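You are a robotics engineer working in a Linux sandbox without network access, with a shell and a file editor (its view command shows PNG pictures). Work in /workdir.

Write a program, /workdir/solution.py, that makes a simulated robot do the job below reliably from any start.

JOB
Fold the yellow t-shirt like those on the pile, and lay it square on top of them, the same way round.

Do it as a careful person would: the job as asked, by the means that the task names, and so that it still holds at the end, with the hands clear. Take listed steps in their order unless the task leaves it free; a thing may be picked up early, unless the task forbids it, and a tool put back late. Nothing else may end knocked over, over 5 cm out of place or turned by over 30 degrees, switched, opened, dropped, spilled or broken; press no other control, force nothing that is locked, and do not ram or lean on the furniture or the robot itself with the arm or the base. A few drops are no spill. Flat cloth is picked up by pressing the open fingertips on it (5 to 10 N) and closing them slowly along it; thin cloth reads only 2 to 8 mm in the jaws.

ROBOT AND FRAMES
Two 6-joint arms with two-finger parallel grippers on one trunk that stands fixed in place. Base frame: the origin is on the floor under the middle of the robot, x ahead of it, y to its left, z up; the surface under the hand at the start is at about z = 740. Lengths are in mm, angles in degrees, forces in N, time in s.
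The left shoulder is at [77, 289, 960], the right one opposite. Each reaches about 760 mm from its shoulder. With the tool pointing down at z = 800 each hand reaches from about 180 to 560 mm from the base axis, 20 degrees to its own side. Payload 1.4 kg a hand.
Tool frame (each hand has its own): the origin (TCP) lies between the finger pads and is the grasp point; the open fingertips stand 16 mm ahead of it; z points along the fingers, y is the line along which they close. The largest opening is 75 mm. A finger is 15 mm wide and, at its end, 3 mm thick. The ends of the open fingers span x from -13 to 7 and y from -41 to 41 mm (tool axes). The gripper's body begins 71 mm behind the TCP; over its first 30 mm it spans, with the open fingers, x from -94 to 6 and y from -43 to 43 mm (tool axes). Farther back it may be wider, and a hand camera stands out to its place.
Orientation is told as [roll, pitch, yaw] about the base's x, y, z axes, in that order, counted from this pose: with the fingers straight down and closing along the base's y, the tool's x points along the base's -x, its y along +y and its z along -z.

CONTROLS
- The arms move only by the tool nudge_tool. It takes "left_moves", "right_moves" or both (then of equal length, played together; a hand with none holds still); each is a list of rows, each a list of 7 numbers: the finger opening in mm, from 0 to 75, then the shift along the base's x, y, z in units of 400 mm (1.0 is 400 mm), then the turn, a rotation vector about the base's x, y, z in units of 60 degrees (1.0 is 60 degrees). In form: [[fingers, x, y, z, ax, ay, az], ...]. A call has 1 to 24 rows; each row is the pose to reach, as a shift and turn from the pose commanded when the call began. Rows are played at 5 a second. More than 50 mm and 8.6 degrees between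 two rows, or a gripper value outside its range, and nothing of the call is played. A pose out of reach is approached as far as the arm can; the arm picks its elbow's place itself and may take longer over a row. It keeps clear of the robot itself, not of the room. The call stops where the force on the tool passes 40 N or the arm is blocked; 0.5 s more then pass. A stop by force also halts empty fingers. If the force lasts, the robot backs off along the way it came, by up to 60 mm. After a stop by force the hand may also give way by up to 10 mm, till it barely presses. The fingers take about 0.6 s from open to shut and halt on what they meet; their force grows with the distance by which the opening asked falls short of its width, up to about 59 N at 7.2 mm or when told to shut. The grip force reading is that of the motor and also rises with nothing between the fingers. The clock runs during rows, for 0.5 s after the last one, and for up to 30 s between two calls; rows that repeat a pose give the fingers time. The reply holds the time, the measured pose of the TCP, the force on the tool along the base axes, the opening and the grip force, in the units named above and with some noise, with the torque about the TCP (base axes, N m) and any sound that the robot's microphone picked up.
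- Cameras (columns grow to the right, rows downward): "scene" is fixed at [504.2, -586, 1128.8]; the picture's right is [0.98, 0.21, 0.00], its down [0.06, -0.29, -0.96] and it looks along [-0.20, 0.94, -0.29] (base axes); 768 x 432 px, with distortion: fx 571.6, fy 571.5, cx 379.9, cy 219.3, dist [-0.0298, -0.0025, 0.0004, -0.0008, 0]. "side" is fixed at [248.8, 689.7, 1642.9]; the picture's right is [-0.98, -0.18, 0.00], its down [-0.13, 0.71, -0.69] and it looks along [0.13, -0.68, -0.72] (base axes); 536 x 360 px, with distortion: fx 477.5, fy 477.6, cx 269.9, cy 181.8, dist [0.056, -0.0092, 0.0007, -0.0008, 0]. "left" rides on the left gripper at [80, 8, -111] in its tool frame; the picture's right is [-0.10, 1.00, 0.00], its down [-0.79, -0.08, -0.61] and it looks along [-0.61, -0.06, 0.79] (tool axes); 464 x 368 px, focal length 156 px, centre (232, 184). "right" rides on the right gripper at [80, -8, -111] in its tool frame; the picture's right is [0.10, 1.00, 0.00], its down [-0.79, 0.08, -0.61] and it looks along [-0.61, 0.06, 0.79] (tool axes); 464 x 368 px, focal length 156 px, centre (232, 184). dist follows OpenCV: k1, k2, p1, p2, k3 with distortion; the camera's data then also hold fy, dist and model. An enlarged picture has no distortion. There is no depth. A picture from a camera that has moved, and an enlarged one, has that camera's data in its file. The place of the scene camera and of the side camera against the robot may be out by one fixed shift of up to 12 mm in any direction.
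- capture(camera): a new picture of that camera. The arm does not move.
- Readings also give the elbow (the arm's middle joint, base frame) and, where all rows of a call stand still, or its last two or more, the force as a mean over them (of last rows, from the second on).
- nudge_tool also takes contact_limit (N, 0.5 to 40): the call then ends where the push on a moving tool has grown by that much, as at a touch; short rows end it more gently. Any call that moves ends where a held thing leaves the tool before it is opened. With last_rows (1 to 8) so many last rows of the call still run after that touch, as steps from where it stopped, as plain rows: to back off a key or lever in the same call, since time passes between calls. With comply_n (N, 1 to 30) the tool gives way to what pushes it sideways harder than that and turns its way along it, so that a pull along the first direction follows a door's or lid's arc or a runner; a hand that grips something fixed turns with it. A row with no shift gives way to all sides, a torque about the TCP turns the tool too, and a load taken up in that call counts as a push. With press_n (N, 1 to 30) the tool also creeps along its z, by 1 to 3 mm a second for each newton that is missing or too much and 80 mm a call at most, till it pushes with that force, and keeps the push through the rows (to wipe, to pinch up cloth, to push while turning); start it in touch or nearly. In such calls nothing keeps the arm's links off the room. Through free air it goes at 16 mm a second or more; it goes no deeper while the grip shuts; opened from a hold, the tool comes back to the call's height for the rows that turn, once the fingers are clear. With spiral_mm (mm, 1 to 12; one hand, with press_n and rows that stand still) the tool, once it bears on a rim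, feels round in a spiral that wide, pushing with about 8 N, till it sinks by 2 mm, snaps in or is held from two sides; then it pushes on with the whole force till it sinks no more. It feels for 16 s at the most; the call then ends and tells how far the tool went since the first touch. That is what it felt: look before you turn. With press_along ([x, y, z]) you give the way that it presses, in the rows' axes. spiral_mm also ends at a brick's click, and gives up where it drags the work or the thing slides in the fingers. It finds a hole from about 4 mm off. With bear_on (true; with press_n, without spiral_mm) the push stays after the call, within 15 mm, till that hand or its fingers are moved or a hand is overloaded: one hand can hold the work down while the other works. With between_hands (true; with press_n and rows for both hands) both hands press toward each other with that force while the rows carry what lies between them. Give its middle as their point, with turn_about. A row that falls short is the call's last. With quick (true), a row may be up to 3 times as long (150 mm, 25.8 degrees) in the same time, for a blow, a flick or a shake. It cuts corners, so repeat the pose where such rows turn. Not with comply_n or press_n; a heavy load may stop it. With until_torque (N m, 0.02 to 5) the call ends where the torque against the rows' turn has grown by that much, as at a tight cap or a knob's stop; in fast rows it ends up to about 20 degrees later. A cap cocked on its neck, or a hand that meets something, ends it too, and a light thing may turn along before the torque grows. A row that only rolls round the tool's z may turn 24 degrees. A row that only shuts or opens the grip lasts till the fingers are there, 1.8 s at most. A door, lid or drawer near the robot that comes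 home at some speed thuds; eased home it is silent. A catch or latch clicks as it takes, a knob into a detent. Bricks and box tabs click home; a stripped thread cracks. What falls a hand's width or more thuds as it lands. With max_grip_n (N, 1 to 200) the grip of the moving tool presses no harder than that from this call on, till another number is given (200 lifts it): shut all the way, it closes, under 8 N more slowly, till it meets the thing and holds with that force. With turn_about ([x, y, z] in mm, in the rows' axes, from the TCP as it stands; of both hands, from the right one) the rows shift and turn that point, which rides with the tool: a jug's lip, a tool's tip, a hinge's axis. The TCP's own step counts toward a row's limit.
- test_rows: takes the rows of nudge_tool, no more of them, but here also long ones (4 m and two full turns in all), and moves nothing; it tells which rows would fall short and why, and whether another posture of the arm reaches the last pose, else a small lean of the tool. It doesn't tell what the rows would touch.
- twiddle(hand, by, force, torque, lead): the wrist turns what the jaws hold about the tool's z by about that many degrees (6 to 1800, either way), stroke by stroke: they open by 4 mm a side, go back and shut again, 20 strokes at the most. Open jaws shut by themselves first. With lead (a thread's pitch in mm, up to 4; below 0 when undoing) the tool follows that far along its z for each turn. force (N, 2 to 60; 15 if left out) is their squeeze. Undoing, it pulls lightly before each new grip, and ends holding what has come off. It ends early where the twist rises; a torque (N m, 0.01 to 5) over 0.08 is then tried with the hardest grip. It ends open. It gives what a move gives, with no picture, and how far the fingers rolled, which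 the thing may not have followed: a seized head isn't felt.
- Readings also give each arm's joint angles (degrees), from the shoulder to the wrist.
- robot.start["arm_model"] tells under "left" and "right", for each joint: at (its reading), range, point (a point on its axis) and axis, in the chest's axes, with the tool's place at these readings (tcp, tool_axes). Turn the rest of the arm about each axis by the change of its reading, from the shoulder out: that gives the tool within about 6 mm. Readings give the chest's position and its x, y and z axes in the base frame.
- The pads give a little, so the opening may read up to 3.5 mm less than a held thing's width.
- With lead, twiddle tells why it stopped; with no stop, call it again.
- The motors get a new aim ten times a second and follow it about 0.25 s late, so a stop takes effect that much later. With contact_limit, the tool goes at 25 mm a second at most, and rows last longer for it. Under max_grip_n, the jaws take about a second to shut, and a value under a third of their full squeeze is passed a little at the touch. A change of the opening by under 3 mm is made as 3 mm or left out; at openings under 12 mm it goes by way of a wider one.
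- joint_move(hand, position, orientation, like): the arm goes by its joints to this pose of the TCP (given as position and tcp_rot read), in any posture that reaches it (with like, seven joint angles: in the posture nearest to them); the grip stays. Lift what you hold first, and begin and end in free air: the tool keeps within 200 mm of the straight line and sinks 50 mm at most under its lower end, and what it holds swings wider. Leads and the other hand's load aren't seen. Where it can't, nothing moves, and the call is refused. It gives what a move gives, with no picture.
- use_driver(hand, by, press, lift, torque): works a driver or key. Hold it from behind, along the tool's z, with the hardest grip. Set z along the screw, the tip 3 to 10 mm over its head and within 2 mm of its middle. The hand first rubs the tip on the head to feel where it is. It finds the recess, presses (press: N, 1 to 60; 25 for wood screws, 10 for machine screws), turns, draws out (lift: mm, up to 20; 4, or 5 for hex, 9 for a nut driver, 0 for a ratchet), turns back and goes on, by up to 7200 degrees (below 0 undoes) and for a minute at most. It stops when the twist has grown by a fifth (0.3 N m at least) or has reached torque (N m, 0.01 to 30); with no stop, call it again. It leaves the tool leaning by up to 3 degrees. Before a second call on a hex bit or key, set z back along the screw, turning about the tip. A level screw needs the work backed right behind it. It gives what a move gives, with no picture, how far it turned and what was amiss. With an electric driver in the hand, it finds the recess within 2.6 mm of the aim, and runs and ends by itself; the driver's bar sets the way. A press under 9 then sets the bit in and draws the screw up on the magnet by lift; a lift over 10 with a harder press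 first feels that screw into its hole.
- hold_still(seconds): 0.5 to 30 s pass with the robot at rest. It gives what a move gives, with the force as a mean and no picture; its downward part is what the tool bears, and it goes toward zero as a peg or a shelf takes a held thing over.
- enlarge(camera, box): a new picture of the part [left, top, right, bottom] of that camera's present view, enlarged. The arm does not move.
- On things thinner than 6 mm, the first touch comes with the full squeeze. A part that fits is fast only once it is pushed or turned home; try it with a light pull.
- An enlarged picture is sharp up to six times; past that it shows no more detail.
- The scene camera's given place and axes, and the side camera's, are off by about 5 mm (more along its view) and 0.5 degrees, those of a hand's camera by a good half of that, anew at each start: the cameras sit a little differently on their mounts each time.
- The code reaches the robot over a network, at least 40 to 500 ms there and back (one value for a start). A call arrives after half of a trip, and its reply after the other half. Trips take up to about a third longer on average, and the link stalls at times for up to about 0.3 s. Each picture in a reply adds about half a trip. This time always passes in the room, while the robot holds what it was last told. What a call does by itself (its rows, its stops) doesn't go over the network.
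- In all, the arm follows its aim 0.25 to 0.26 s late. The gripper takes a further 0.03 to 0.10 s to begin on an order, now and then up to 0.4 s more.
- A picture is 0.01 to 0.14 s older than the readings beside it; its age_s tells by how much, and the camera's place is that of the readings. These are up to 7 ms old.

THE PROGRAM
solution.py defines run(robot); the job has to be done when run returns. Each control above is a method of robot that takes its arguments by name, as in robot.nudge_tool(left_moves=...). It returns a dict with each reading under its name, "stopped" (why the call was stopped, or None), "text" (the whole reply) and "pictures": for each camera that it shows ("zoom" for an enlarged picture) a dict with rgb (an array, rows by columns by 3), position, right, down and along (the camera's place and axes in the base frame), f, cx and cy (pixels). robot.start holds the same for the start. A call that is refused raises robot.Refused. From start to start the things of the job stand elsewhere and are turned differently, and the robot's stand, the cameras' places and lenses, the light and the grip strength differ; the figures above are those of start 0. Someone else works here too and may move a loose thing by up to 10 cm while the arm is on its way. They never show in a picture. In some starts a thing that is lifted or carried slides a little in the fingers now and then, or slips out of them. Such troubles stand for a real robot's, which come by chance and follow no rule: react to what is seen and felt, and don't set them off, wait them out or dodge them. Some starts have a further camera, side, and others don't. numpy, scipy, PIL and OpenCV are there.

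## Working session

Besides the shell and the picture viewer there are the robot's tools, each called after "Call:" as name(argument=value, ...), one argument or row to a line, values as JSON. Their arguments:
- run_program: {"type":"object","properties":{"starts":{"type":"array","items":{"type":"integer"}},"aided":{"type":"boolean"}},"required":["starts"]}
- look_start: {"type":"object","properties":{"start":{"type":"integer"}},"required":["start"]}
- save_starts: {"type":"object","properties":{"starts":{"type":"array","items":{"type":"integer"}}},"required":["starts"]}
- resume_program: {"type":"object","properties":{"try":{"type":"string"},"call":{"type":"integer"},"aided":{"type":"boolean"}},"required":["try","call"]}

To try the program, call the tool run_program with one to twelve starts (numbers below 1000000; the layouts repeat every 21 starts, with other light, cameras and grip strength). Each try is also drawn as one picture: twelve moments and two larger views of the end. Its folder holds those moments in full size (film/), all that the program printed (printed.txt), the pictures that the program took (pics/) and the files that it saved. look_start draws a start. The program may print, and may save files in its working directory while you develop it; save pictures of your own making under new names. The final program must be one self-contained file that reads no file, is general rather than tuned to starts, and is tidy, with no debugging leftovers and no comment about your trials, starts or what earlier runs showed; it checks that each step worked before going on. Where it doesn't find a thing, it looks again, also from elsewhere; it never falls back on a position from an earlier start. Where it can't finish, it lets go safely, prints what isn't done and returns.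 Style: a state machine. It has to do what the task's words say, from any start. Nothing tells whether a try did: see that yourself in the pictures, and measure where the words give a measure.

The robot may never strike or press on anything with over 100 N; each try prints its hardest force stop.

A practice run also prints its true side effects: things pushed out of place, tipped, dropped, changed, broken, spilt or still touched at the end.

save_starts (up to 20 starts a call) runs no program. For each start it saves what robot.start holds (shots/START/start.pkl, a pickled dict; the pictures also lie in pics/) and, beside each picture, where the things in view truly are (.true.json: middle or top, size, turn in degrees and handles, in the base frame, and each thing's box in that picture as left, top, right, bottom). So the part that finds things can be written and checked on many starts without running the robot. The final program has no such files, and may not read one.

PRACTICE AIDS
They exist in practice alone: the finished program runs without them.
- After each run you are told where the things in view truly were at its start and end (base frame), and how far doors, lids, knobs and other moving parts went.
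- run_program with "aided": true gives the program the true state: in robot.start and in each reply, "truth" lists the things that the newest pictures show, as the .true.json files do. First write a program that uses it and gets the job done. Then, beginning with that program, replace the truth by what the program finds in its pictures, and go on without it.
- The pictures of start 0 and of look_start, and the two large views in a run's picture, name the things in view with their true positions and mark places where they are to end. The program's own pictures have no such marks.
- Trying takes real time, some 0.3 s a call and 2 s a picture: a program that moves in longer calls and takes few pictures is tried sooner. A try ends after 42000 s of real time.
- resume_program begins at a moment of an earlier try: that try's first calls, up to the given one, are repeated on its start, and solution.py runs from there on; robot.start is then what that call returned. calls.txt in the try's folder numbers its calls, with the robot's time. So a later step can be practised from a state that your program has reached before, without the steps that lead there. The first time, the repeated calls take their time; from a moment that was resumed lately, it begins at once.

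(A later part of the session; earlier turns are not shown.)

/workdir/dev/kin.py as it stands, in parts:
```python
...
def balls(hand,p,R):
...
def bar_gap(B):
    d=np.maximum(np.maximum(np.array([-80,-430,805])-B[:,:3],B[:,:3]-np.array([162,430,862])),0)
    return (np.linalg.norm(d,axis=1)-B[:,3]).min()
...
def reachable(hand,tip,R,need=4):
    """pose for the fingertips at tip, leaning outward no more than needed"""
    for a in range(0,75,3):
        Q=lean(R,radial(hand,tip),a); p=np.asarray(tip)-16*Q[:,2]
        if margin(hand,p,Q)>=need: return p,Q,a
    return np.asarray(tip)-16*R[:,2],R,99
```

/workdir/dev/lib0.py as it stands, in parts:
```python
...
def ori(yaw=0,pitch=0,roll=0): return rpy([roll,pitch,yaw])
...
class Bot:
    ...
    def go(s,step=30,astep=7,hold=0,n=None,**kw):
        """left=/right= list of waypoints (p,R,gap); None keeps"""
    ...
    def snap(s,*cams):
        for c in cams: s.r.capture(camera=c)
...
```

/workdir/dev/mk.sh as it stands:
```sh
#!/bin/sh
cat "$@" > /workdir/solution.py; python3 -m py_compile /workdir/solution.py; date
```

View /workdir/dev/t.png

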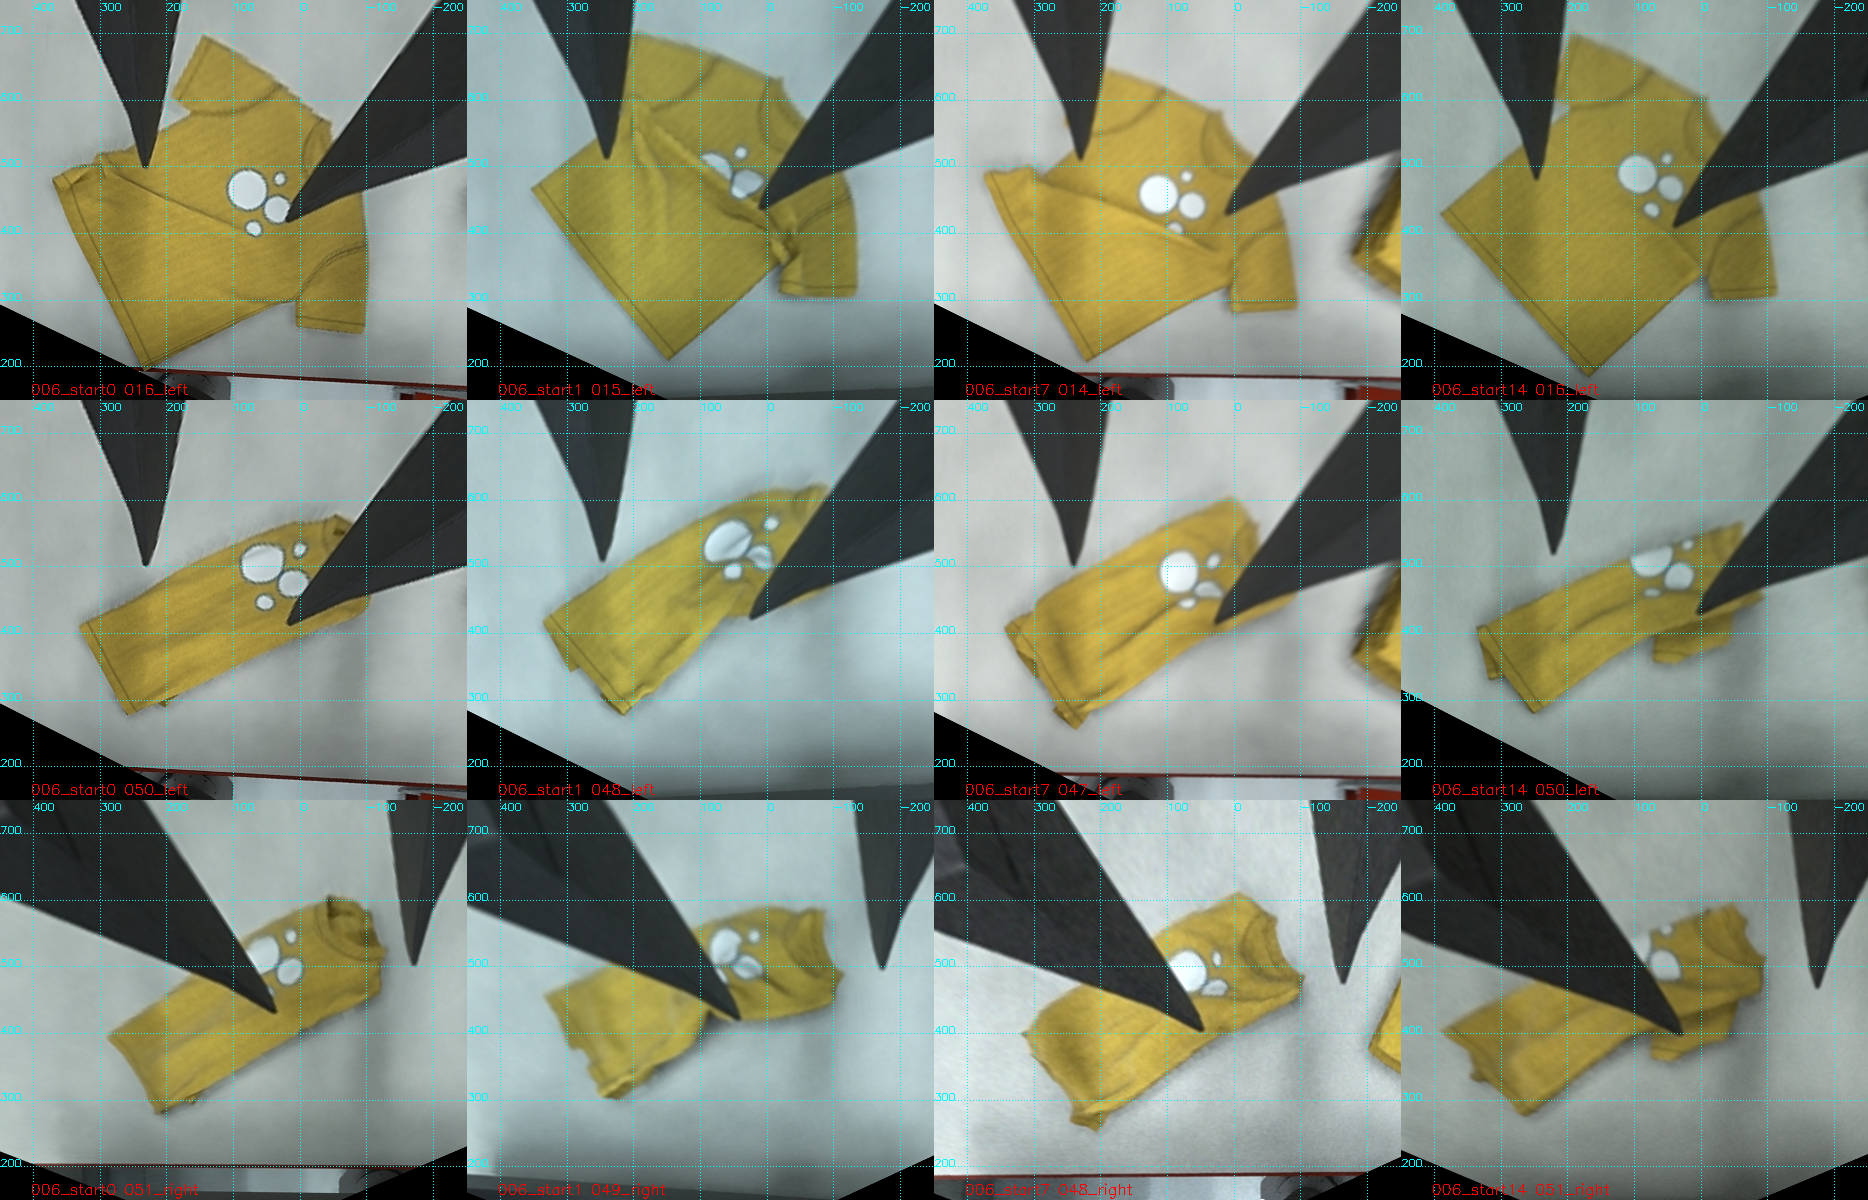

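```bash
cd /workdir; for s in 0 1 7 14; do echo $s; grep -E -A1 -- '--- (pressed|closed)' runs/006_start$s/printed.txt | grep -o 't=[0-9.]* l' | tr '\n' ' '; echo; done; grep -A2 -E -- '--- (up|out|back|down)' runs/006_start7/printed.txt | cut -c1-200;  python3 - <<'E'
import cv2,numpy as np
L=[('0','031_scene'),('0','034_scene'),('7','028_scene'),('7','031_scene'),('7','034_scene'),('7','045_scene'),('1','029_scene'),('1','032_scene'),('14','032_side')]
ims=[cv2.resize(np.clip(cv2.imread(f'runs/006_start{a}/pics/{b}.png')*1.3,0,255).astype(np.uint8),(640,360)) for a,b in L]
cv2.imwrite('dev/t.png',np.vstack([np.hstack(ims[i:i+3]) for i in (0,3,6)]))
E
```

```text
0
t=6.5 l t=17.6 l t=35.3 l t=41.8 l t=73.5 l t=76.1 l 
1
t=5.9 l t=12.7 l t=29.8 l t=40.6 l t=73.5 l t=75.5 l 
7
t=4.9 l t=10.5 l t=24.1 l t=29.6 l t=55.2 l t=60.8 l 
14
t=6.2 l t=11.8 l t=28.0 l t=33.6 l t=64.9 l t=68.7 l 
--- up wall 38
 t=35.1 left p=[ 245.9  205.8 1121.9] cmd=[ 247.1  211.4 1131.6] rot=[37.2, -17.9, -64.1] F=[2.4, 1.3, -3.3] gap=3.0 gf=56.1 stop=None
 t=35.1 right p=[ 429.1  -85.9 1118.5] cmd=[ 424.3  -90.5 1134.1] rot=[26.2, -0.6, -60.0] F=[-1.6, 0.6, -5.2] gap=3.4 gf=15.9 stop=None
--
--- out wall 50
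 t=38.9 left p=[406.5 298.7 977.7] cmd=[408.  299.2 969.5] rot=[25.4, -0.2, -59.0] F=[-0.2, -1.9, 2.5] gap=2.9 gf=56.2 stop=None
 t=38.9 right p=[575.1 -10.3 977.3] cmd=[578.9  -1.2 968.3] rot=[33.1, -0.7, -60.2] F=[-1.6, -2.4, 1.2] gap=3.4 gf=16.1 stop=None
--
--- back wall 38
 t=41.8 left p=[341.  262.6 842.3] cmd=[336.7 258.  835.5] rot=[16.0, 0.4, -60.4] F=[0.4, 0.9, 3.8] gap=2.9 gf=56.3 stop=None
 t=41.8 right p=[504.6 -41.7 819.6] cmd=[509.5 -41.3 835.5] rot=[12.3, 1.0, -60.1] F=[10.7, 4.2, -2.2] gap=3.4 gf=15.6 stop=None
--
--- down wall 37
 t=44.2 left p=[283.2 226.2 766.4] cmd=[277.2 223.7 759.8] rot=[11.0, 0.5, -60.6] F=[1.6, 1.0, 4.0] gap=2.9 gf=56.1 stop=None
 t=44.2 right p=[450.  -69.3 760.7] cmd=[450.1 -75.7 759.8] rot=[9.7, 0.9, -60.1] F=[6.1, 3.4, -0.3] gap=3.4 gf=15.8 stop=None
```

View /workdir/dev/t.png

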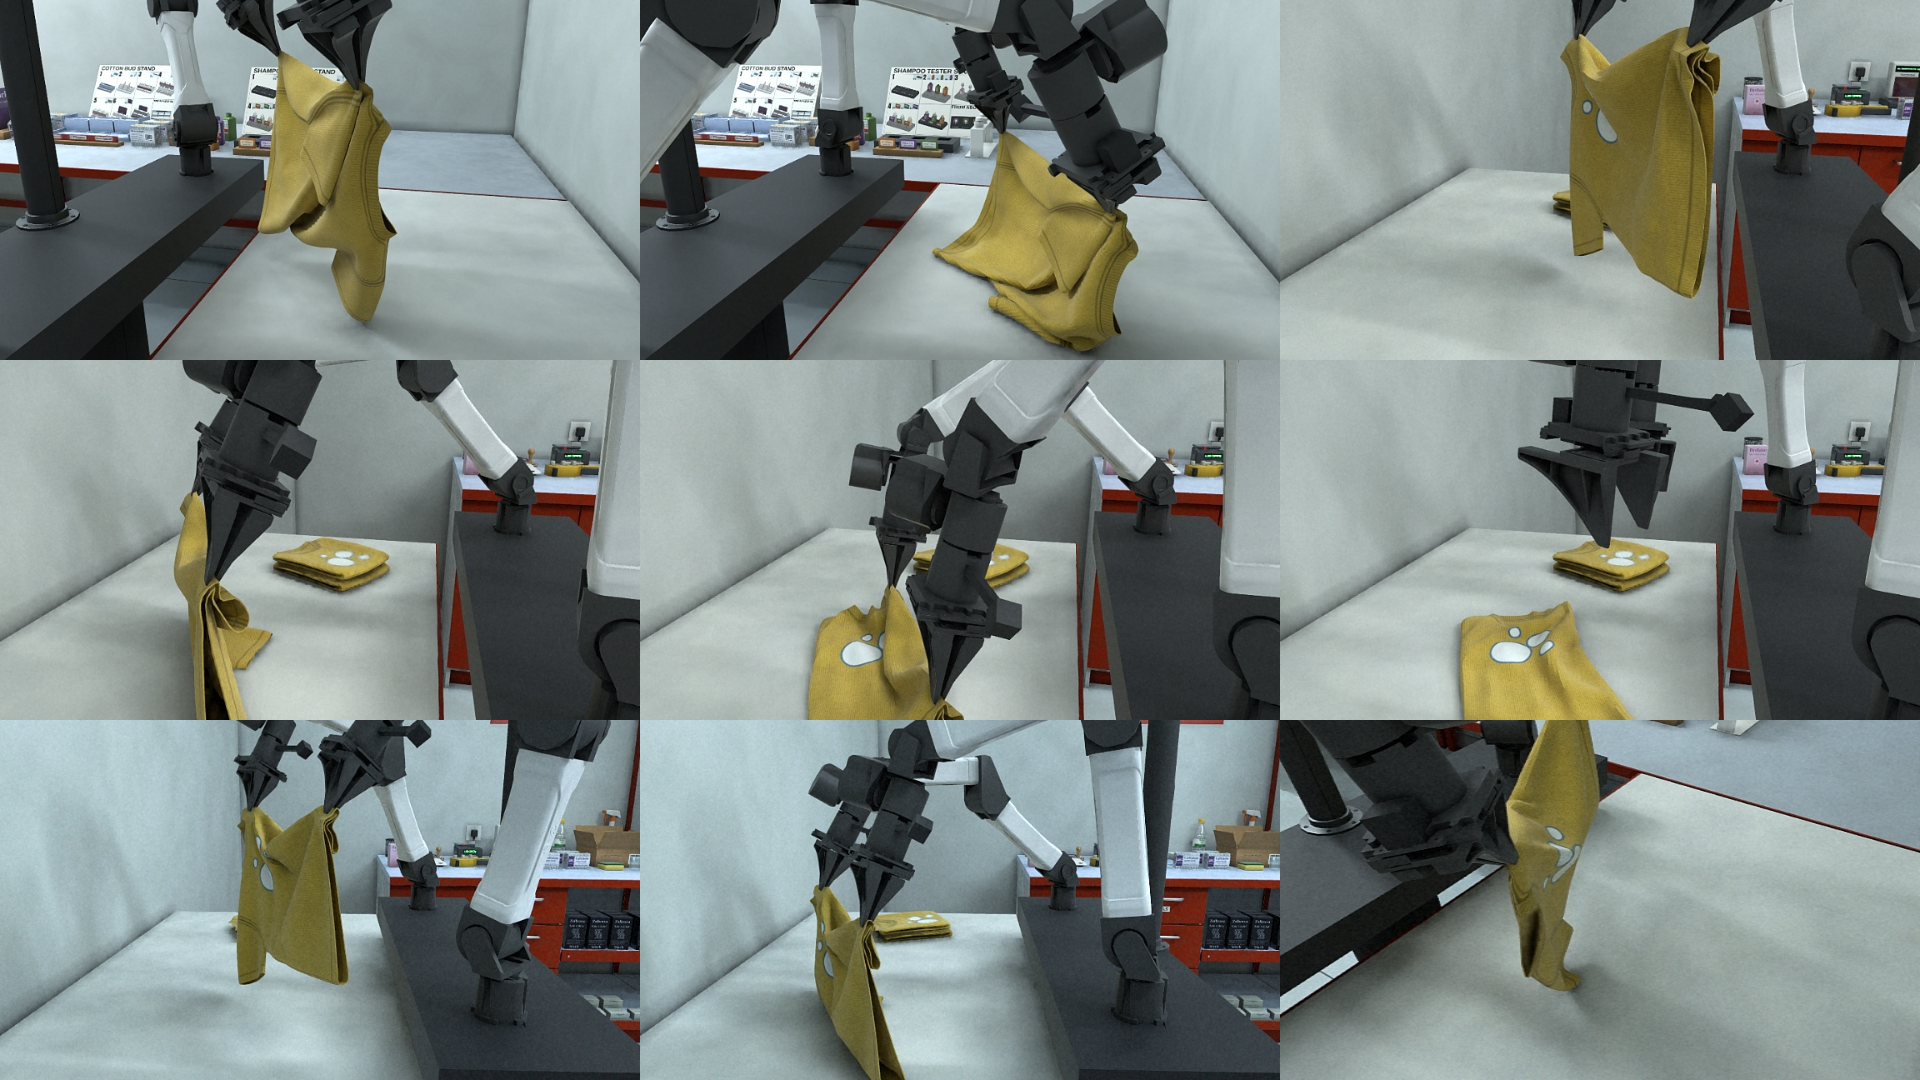

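```bash
cd /workdir; cat > dev/e3.py <<'E'
def run(robot):
    b=Bot(robot); rng=np.random.default_rng(int(robot.start['left_position'][0]*10)); D=[]
    b.go(step=45,left=([330,330,950],ori(0)),right=([330,-300,950],ori(0)))
    for k in range(45):
        W={}
        for h,sg in (('left',1),('right',-1)):
            while True:
                if k%3==0: p=np.array([rng.uniform(280,580),sg*rng.uniform(170,420),rng.uniform(850,1050)]); R=ori(rng.uniform(-70,70),rng.uniform(-25,10))
                else: p=b.cmd[h][0]+rng.normal(size=3)*(25,8)[k%3-1]; R=b.cmd[h][1]
                if p[2]>840 and sg*p[1]>150:
                    p,R,a=reachable(h,p+16*R[:,2],R,8)
                    if a<40 and bar_gap(balls(h,p,R))>40: break
            W[h]=(p,R)
        c0=dict(b.cmd); b.go(step=(25,45)[k%2],hold=(0,2)[k%4//2],**W)
        D.append(dict(c0=c0,c1=dict(b.cmd),r={k:v for k,v in b.last.items() if k not in('pictures',)}))
        if k%9==8: b.snap('left','right')
    T=[]
    b.go(step=45,left=([330,330,900],ori(0),40),right=([330,-150,1000],ori(0)))
    b.go(step=45,left=([380,470,790],ori(0),40))
    b.go(n=12,left=([380,470,735],),contact_limit=3); T.append(b.last['text'])
    b.go(n=4,left=(None,),press_n=6); T.append(b.last['text'])
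    b.go(n=1,left=(None,None,0),press_n=6); T.append(b.last['text'])
    b.go(left=(b.cmd['left'][0]+[0,0,60],)); T.append(b.last['text']+str(b.cmd['left'][0]))
    b.go(step=45,left=([400,120,900],ori(30),40),right=([400,-120,900],ori(-30),40))
    for yl,yr in ((0,0),(-90,90),(90,90),(30,-30),(-60,60)):
        b.go(step=45,left=([400,150,900],ori(yl),5),right=([400,-150,900],ori(yr),5))
        r=robot.test_rows(left_moves=[[5,0,-k*6/400,0,0,0,0] for k in range(1,25)],right_moves=[[5,0,k*6/400,0,0,0,0] for k in range(1,25)]); T.append(f'{yl},{yr} '+r['text'])
    b.go(step=20,left=([400,20,900],),right=([400,-20,900],)); T.append(b.last['text'])
    pickle.dump(D,open('D.pkl','wb')); open('T.txt','w').write('\n=====\n'.join(T))
E
dev/mk.sh dev/lib0.py dev/kin.py dev/e3.py
```

```text
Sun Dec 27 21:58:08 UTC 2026
```

Call:
run_program(
  starts=[0,1,2,3,4,5],
  aided=true,
)

```text
start 0: the program ran to its end; ended at 127 s after 75 calls; force stops 0; side effects: none; picture: runs/007_start0/film.png
truly, at the start (base frame, mm): yellow t-shirt middle [469.0, 71.0, 742.0], its own corners (two of the hem, then the upper outer ends) [[229.0, 225.0, 742.0], [247.0, -107.0, 742.0], [597.0, -175.0, 743.0], [571.0, 329.0, 743.0]], the middle of its top edge [672.0, 82.0, 742.0], 100% lying open; folded yellow t-shirt middle [460.0, -406.0, 771.0], turned -65.0 degrees; folded yellow t-shirt middle [457.0, -405.0, 750.0], turned -67.0 degrees
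truly, at the end (base frame, mm): yellow t-shirt middle [469.0, 71.0, 742.0], its own corners (two of the hem, then the upper outer ends) [[229.0, 225.0, 742.0], [247.0, -107.0, 742.0], [597.0, -175.0, 743.0], [571.0, 329.0, 743.0]], the middle of its top edge [672.0, 82.0, 742.0], 100% lying open; folded yellow t-shirt middle [460.0, -406.0, 771.0], turned -65.0 degrees; folded yellow t-shirt middle [457.0, -405.0, 750.0], turned -67.0 degrees

start 1: the program ran to its end; ended at 118 s after 75 calls; force stops 0; side effects: none; picture: runs/007_start1/film.png
truly, at the start (base frame, mm): yellow t-shirt middle [438.0, -22.0, 742.0], its own corners (two of the hem, then the upper outer ends) [[182.0, 103.0, 742.0], [238.0, -225.0, 742.0], [594.0, -252.0, 742.0], [508.0, 246.0, 743.0]], the middle of its top edge [638.0, 12.0, 742.0], 100% lying open; folded yellow t-shirt middle [479.0, -461.0, 771.0], turned -68.0 degrees; folded yellow t-shirt middle [476.0, -457.0, 750.0], turned -71.0 degrees
truly, at the end (base frame, mm): yellow t-shirt middle [438.0, -22.0, 742.0], its own corners (two of the hem, then the upper outer ends) [[182.0, 103.0, 742.0], [238.0, -225.0, 742.0], [594.0, -252.0, 742.0], [508.0, 246.0, 743.0]], the middle of its top edge [638.0, 12.0, 742.0], 100% lying open; folded yellow t-shirt middle [479.0, -461.0, 771.0], turned -68.0 degrees; folded yellow t-shirt middle [476.0, -457.0, 750.0], turned -71.0 degrees

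start 2: the program ran to its end; ended at 125 s after 75 calls; force stops 0; side effects: none; picture: runs/007_start2/film.png
truly, at the start (base frame, mm): yellow t-shirt middle [509.0, 69.0, 742.0], its own corners (two of the hem, then the upper outer ends) [[323.0, 285.0, 742.0], [245.0, -38.0, 742.0], [562.0, -203.0, 743.0], [679.0, 288.0, 743.0]], the middle of its top edge [706.0, 22.0, 742.0], 100% lying open; folded yellow t-shirt middle [335.0, -360.0, 771.0], turned -66.0 degrees; folded yellow t-shirt middle [332.0, -359.0, 750.0], turned -68.0 degrees
truly, at the end (base frame, mm): yellow t-shirt middle [509.0, 69.0, 742.0], its own corners (two of the hem, then the upper outer ends) [[323.0, 285.0, 742.0], [245.0, -38.0, 742.0], [562.0, -203.0, 743.0], [679.0, 288.0, 743.0]], the middle of its top edge [706.0, 22.0, 742.0], 100% lying open; folded yellow t-shirt middle [335.0, -360.0, 771.0], turned -66.0 degrees; folded yellow t-shirt middle [332.0, -359.0, 750.0], turned -68.0 degrees

start 3: the program ran to its end; ended at 114 s after 75 calls; force stops 0; side effects: none; picture: runs/007_start3/film.png
truly, at the start (base frame, mm): yellow t-shirt middle [546.0, 49.0, 742.0], its own corners (two of the hem, then the upper outer ends) [[313.0, 213.0, 742.0], [317.0, -120.0, 742.0], [664.0, -202.0, 743.0], [658.0, 302.0, 743.0]], the middle of its top edge [749.0, 51.0, 742.0], 100% lying open; folded yellow t-shirt middle [378.0, -323.0, 771.0], turned -71.0 degrees; folded yellow t-shirt middle [376.0, -317.0, 750.0], turned -74.0 degrees
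truly, at the end (base frame, mm): yellow t-shirt middle [546.0, 49.0, 742.0], its own corners (two of the hem, then the upper outer ends) [[313.0, 213.0, 742.0], [317.0, -120.0, 742.0], [664.0, -202.0, 743.0], [658.0, 302.0, 743.0]], the middle of its top edge [749.0, 51.0, 742.0], 100% lying open; folded yellow t-shirt middle [378.0, -323.0, 771.0], turned -71.0 degrees; folded yellow t-shirt middle [376.0, -317.0, 750.0], turned -74.0 degrees

start 4: the program ran to its end; ended at 115 s after 75 calls; force stops 0; side effects: none; picture: runs/007_start4/film.png
truly, at the start (base frame, mm): yellow t-shirt middle [501.0, 123.0, 742.0], its own corners (two of the hem, then the upper outer ends) [[299.0, 324.0, 742.0], [246.0, -5.0, 742.0], [575.0, -144.0, 743.0], [654.0, 354.0, 743.0]], the middle of its top edge [701.0, 91.0, 742.0], 100% lying open; folded yellow t-shirt middle [365.0, -300.0, 771.0], turned -57.0 degrees; folded yellow t-shirt middle [360.0, -301.0, 750.0], turned -59.0 degrees
truly, at the end (base frame, mm): yellow t-shirt middle [501.0, 123.0, 742.0], its own corners (two of the hem, then the upper outer ends) [[299.0, 324.0, 742.0], [246.0, -5.0, 742.0], [575.0, -144.0, 743.0], [654.0, 354.0, 743.0]], the middle of its top edge [701.0, 91.0, 742.0], 100% lying open; folded yellow t-shirt middle [365.0, -300.0, 771.0], turned -57.0 degrees; folded yellow t-shirt middle [360.0, -301.0, 750.0], turned -59.0 degrees

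start 5: the program ran to its end; ended at 132 s after 75 calls; force stops 0; side effects: none; picture: runs/007_start5/film.png
truly, at the start (base frame, mm): yellow t-shirt middle [492.0, 46.0, 742.0], its own corners (two of the hem, then the upper outer ends) [[278.0, 235.0, 742.0], [245.0, -96.0, 742.0], [581.0, -216.0, 743.0], [631.0, 286.0, 743.0]], the middle of its top edge [694.0, 26.0, 742.0], 100% lying open; folded yellow t-shirt middle [551.0, -382.0, 771.0], turned -108.0 degrees; folded yellow t-shirt middle [550.0, -377.0, 750.0], turned -110.0 degrees
truly, at the end (base frame, mm): yellow t-shirt middle [492.0, 46.0, 742.0], its own corners (two of the hem, then the upper outer ends) [[278.0, 235.0, 742.0], [245.0, -96.0, 742.0], [581.0, -216.0, 743.0], [631.0, 286.0, 743.0]], the middle of its top edge [694.0, 26.0, 742.0], 100% lying open; folded yellow t-shirt middle [551.0, -382.0, 771.0], turned -108.0 degrees; folded yellow t-shirt middle [550.0, -377.0, 750.0], turned -110.0 degrees
```

```bash
cd /workdir; ls; ls dev; ls runs | tail -20; cat dev/lib0.py; cat dev/kin.py
```

```text
__pycache__
dev
pics
runs
shots
solution.py
start0
e1.py
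e2.py
e3.py
fake.py
geo.py
kin.py
lib0.py
m_right.png
m_scene.png
m_side.png
mk.sh
mont.py
pm.py
rv.py
s1.py
summ.py
t.png
t2.png
002_start1
004_start0
005_start0
006_start0
006_start1
006_start14
006_start7
007_start0
007_start1
007_start2
007_start3
007_start4
007_start5
import numpy as np, cv2, time, pickle, json
from scipy.spatial.transform import Rotation as Rot, Slerp
np.set_printoptions(precision=1,suppress=True,linewidth=160)
R0=np.diag([-1.,1.,-1.])
HANDS=('left','right')
def rpy(r): return Rot.from_euler('xyz',r,degrees=True).as_matrix()@R0
def ori(yaw=0,pitch=0,roll=0): return rpy([roll,pitch,yaw])
def lean(R,d,a):
    """tilt so that the fingers point toward horizontal direction d by a degrees"""
    d=np.array([d[0],d[1],0.]); d/=np.linalg.norm(d)
    return Rot.from_rotvec(np.cross([0,0,-1.],d)*np.radians(a)).as_matrix()@R
class Bot:
    def __init__(s,robot):
        s.r=robot; s.last=robot.start; s.cmd={}; s.gap={}; s.n=0
        for h in HANDS:
            s.sync(h); s.gap[h]=float(np.clip(s.last[h+'_finger_gap'],0,75))
            if s.gap[h]<12 and s.last[h+'_grip_force']>5: s.gap[h]=0.
    def pos(s,h): return np.array(s.last[h+'_position'],float)
    def rot(s,h): return rpy(s.last[h+'_tcp_rot'])
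    def sync(s,h): s.cmd[h]=(s.pos(h),s.rot(h))
    def show(s,tag,hands=HANDS):
        for h in hands:
            L=s.last
            print(f"{tag} t={L['time']} {h} p={s.pos(h)} cmd={s.cmd[h][0]} rot={L[h+'_tcp_rot']} F={L.get(h+'_mean force',L[h+'_ft_force'])} gap={L[h+'_finger_gap']} gf={L[h+'_grip_force']} stop={L['stopped']}")
    def play(s,seq,**kw):
        n=len(next(iter(seq.values())))
        for i in range(0,n,24):
            a={}
            for h,ps in seq.items():
                p0,Rc=s.cmd[h]
                a[h+'_moves']=[[float(g)]+list(map(float,(p-p0)/400))+list(map(float,Rot.from_matrix(R@Rc.T).as_rotvec(degrees=True)/60)) for p,R,g in ps[i:i+24]]
            s.last=s.r.nudge_tool(**a,**kw)
            for h,ps in seq.items():
                p,R,g=ps[i:i+24][-1]; s.cmd[h]=(p.copy(),R.copy()); s.gap[h]=g
            if s.last['stopped']:
                for h in seq: s.sync(h)
                return False
        return True
    def go(s,step=30,astep=7,hold=0,n=None,**kw):
        """left=/right= list of waypoints (p,R,gap); None keeps"""
        W={h:kw.pop(h) for h in HANDS if h in kw}
        for h in W:
            if isinstance(W[h],tuple): W[h]=[W[h]]
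        cur={h:(s.cmd[h][0],s.cmd[h][1],s.gap[h]) for h in W}
        seq={h:[] for h in W}
        for k in range(len(next(iter(W.values())))):
            nx={}
            m=n or 1
            for h in W:
                w=list(W[h][k])+[None]*3
                nx[h]=(cur[h][0] if w[0] is None else np.array(w[0],float),cur[h][1] if w[1] is None else w[1],cur[h][2] if w[2] is None else w[2])
                m=max(m,int(np.ceil(np.linalg.norm(nx[h][0]-cur[h][0])/step)),int(np.ceil(np.degrees(Rot.from_matrix(nx[h][1]@cur[h][1].T).magnitude())/astep)))
            for h in W:
                rv=Rot.from_matrix(nx[h][1]@cur[h][1].T).as_rotvec()
                for j in range(1,m+1):
                    t=j/m
                    seq[h].append((cur[h][0]*(1-t)+nx[h][0]*t,Rot.from_rotvec(rv*t).as_matrix()@cur[h][1],cur[h][2]*(1-t)+nx[h][2]*t))
            cur=nx
        for h in W: seq[h]+= [seq[h][-1]]*hold
        return s.play(seq,**kw)
    def snap(s,*cams):
        for c in cams: s.r.capture(camera=c)
    def truth(s,tag=''):
        for t in s.last.get('truth',[]):
            if t['name']=='yellow t-shirt': print(tag,{k:v for k,v in t.items() if k not in('name','corners')}); return t
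def uv(al): 
    a=np.radians(al); return np.array([np.cos(a),np.sin(a)]),np.array([-np.sin(a),np.cos(a)])
def Rz(a): return Rot.from_euler('z',a,degrees=True).as_matrix()
def ang(d): return np.degrees(np.arctan2(d[1],d[0]))
def tip(b,h): return b.pos(h)+16*b.rot(h)[:,2]
T0=[time.time()]
def log(b,tag,hands=HANDS):
    t=time.time(); print(f'--- {tag} wall {t-T0[0]:.0f}'); T0[0]=t; b.show('',hands)
def pinch(b,spec,gap=30,force=7,nclose=3,z=742,mode='press',grip=None):
    """spec: hand -> (xy,R)"""
    at=lambda h,dz:np.r_[spec[h][0],z+dz]-16*spec[h][1][:,2]
    b.go(step=45,astep=8,**{h:[reachable(h,np.r_[spec[h][0],z+70],spec[h][1])[:2]+(gap,)] for h in spec})
    b.go(step=25,hold=1,**{h:[(at(h,14),spec[h][1],gap)] for h in spec})
    err={h:(at(h,0)-b.pos(h))*[1,1,0] for h in spec}
    log(b,'hover',spec)
    if mode=='press':
        b.go(step=25,**{h:[(at(h,-2)+.7*err[h],)] for h in spec})
        b.go(n=4,press_n=force,press_along=[0,0,-1],**{h:[(None,)] for h in spec}); log(b,'pressed',spec)
        b.go(n=nclose,press_n=force,press_along=[0,0,-1],**{h:[(None,None,0)] for h in spec})
    else:
        b.go(step=12,hold=1,**{h:[(at(h,-mode)+.7*err[h],)] for h in spec}); log(b,'pressed',spec)
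        b.go(n=nclose,**{h:[(None,None,0)] for h in spec},**({'max_grip_n':grip} if grip else {}))
    log(b,'closed',spec)
    for h in spec: print('   tip',h,tip(b,h),'want',spec[h][0])
    if mode=='press':
        for h in spec: b.sync(h)
def find_pinch(h,xy,yaws,pitches=(0,10,-10,20,-20,30,35,40)):
    for pt in pitches:
        for y in yaws:
            R=ori(y,-pt); p=np.r_[xy,742]-16*R[:,2]
            if margin(h,p,R)>=3 and margin(h,p+[0,0,70],R)>=0 and bar_gap(balls(h,p,R))>8: return R
PARK={'left':([300,330,930],ori(-10),None),'right':([300,-300,930],ori(10),None)}
def release(b,gap=22,up=70,hands=HANDS):
    b.go(n=1,**{h:[(None,None,gap)] for h in hands})
    b.go(step=25,**{h:[(b.cmd[h][0]-25*b.cmd[h][1][:,2]+[0,0,10],),reachable(h,b.cmd[h][0]-19*b.cmd[h][1][:,2]+[0,0,up],b.cmd[h][1])[:2]] for h in hands})
def survey(b,tag):
    b.go(step=48,astep=8.4,left=([310,200,1000],ori(-20,-5),75),right=([310,-120,1000],ori(20,-5),75))
    b.snap('scene','side','left','right'); log(b,tag); return b.truth(tag)
def ik(hand,p,R):
    """joint angles (6) and the elbow's bend, or None"""
    sg=1 if hand=='left' else -1
    W=np.asarray(p,float)-166.3*R[:,2]-44*R[:,0]-np.array([60,300*sg,960.])
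    az=np.arctan2(W[1],W[0]); rad=np.array([np.cos(az),np.sin(az),0]); t=np.array([-rad[1],rad[0],0])
    z=R[:,2]; beta=np.arcsin(np.clip(z@t,-1,1)); down=np.arctan2(-z[2],z@rad)
    n=rad*np.cos(down)+np.array([0,0,-np.sin(down)])
    r=W@rad-74*np.cos(down)-20; h=W[2]+74*np.sin(down)
    c=(r*r+h*h-264**2-252.2**2)/(2*264*252.2)
    if abs(c)>1: return None
    bend=np.arccos(c); el=np.arctan2(h,r)+np.arctan2(252.2*np.sin(bend),264+252.2*np.cos(bend))
    q2=90-np.degrees(el); q4=np.degrees(bend)+13.75; q5=np.degrees(down)+90-q2-q4
    fwd=np.cross(n,t); 
    if fwd@(rad*np.sin(down)+np.array([0,0,np.cos(down)]))<0: fwd=-fwd
    side=np.cross(fwd,z)
    roll=np.degrees(np.arctan2(-R[:,0]@side,-R[:,0]@fwd))
    return np.array([np.degrees(az),q2,q4,q5,np.degrees(beta),roll])
def margin(hand,p,R):
    q=ik(hand,p,R)
    if q is None: return -99.
    return min(118-q[1],q[1]+88,q[2]-13.75-20,175-q[2],88-abs(q[3]),88-abs(q[4]),118-abs(q[5]))
TOOL_BALLS=np.array([[0,25,0,12],[0,-25,0,12],[88,0,-121,22],[45,0,-120,12],[-44,0,-130,34],[-44,0,-170,34]]+[[x,y,-86,19] for x in(-78,-44,-10) for y in(-27,27)]+[[-25,y,-50,20] for y in(-22,22)],float)
def balls(hand,p,R):
    sg=1 if hand=='left' else -1
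    B=np.c_[np.asarray(p)+TOOL_BALLS[:,:3]@R.T,TOOL_BALLS[:,3]]
    q=ik(hand,p,R)
    if q is None: return B
    az,q2,q4,q5=np.radians(q[:4]); rad=np.array([np.cos(az),np.sin(az),0]); up=np.array([0,0,1.])
    dirn=lambda a: rad*np.cos(a)+up*np.sin(a)
    S=np.array([60,300*sg,960.])+20*rad; E=S+264*dirn(np.pi/2-q2); P5=E+252.2*dirn(np.pi/2-q2-q4+np.radians(13.75))
    W=np.asarray(p)-166.3*R[:,2]-44*R[:,0]; fwd=dirn(np.pi-q2-q4-q5)
    more=[np.r_[W+45*fwd,34],np.r_[P5,38],np.r_[(W+P5)/2,36]]+[np.r_[E+(P5-E)*t,36] for t in(0,.25,.5,.75)]
    return np.vstack([B,more])
def bar_gap(B):
    d=np.maximum(np.maximum(np.array([-80,-430,805])-B[:,:3],B[:,:3]-np.array([162,430,862])),0)
    return (np.linalg.norm(d,axis=1)-B[:,3]).min()
def arm_gap(A,B):
    return (np.linalg.norm(A[:,None,:3]-B[None,:,:3],axis=2)-A[:,None,3]-B[None,:,3]).min()
def radial(hand,p): 
    return np.array([p[0]-60,p[1]-(300 if hand=='left' else -300)])
def reachable(hand,tip,R,need=4):
    """pose for the fingertips at tip, leaning outward no more than needed"""
    for a in range(0,75,3):
        Q=lean(R,radial(hand,tip),a); p=np.asarray(tip)-16*Q[:,2]
        if margin(hand,p,Q)>=need: return p,Q,a
    return np.asarray(tip)-16*R[:,2],R,99
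```

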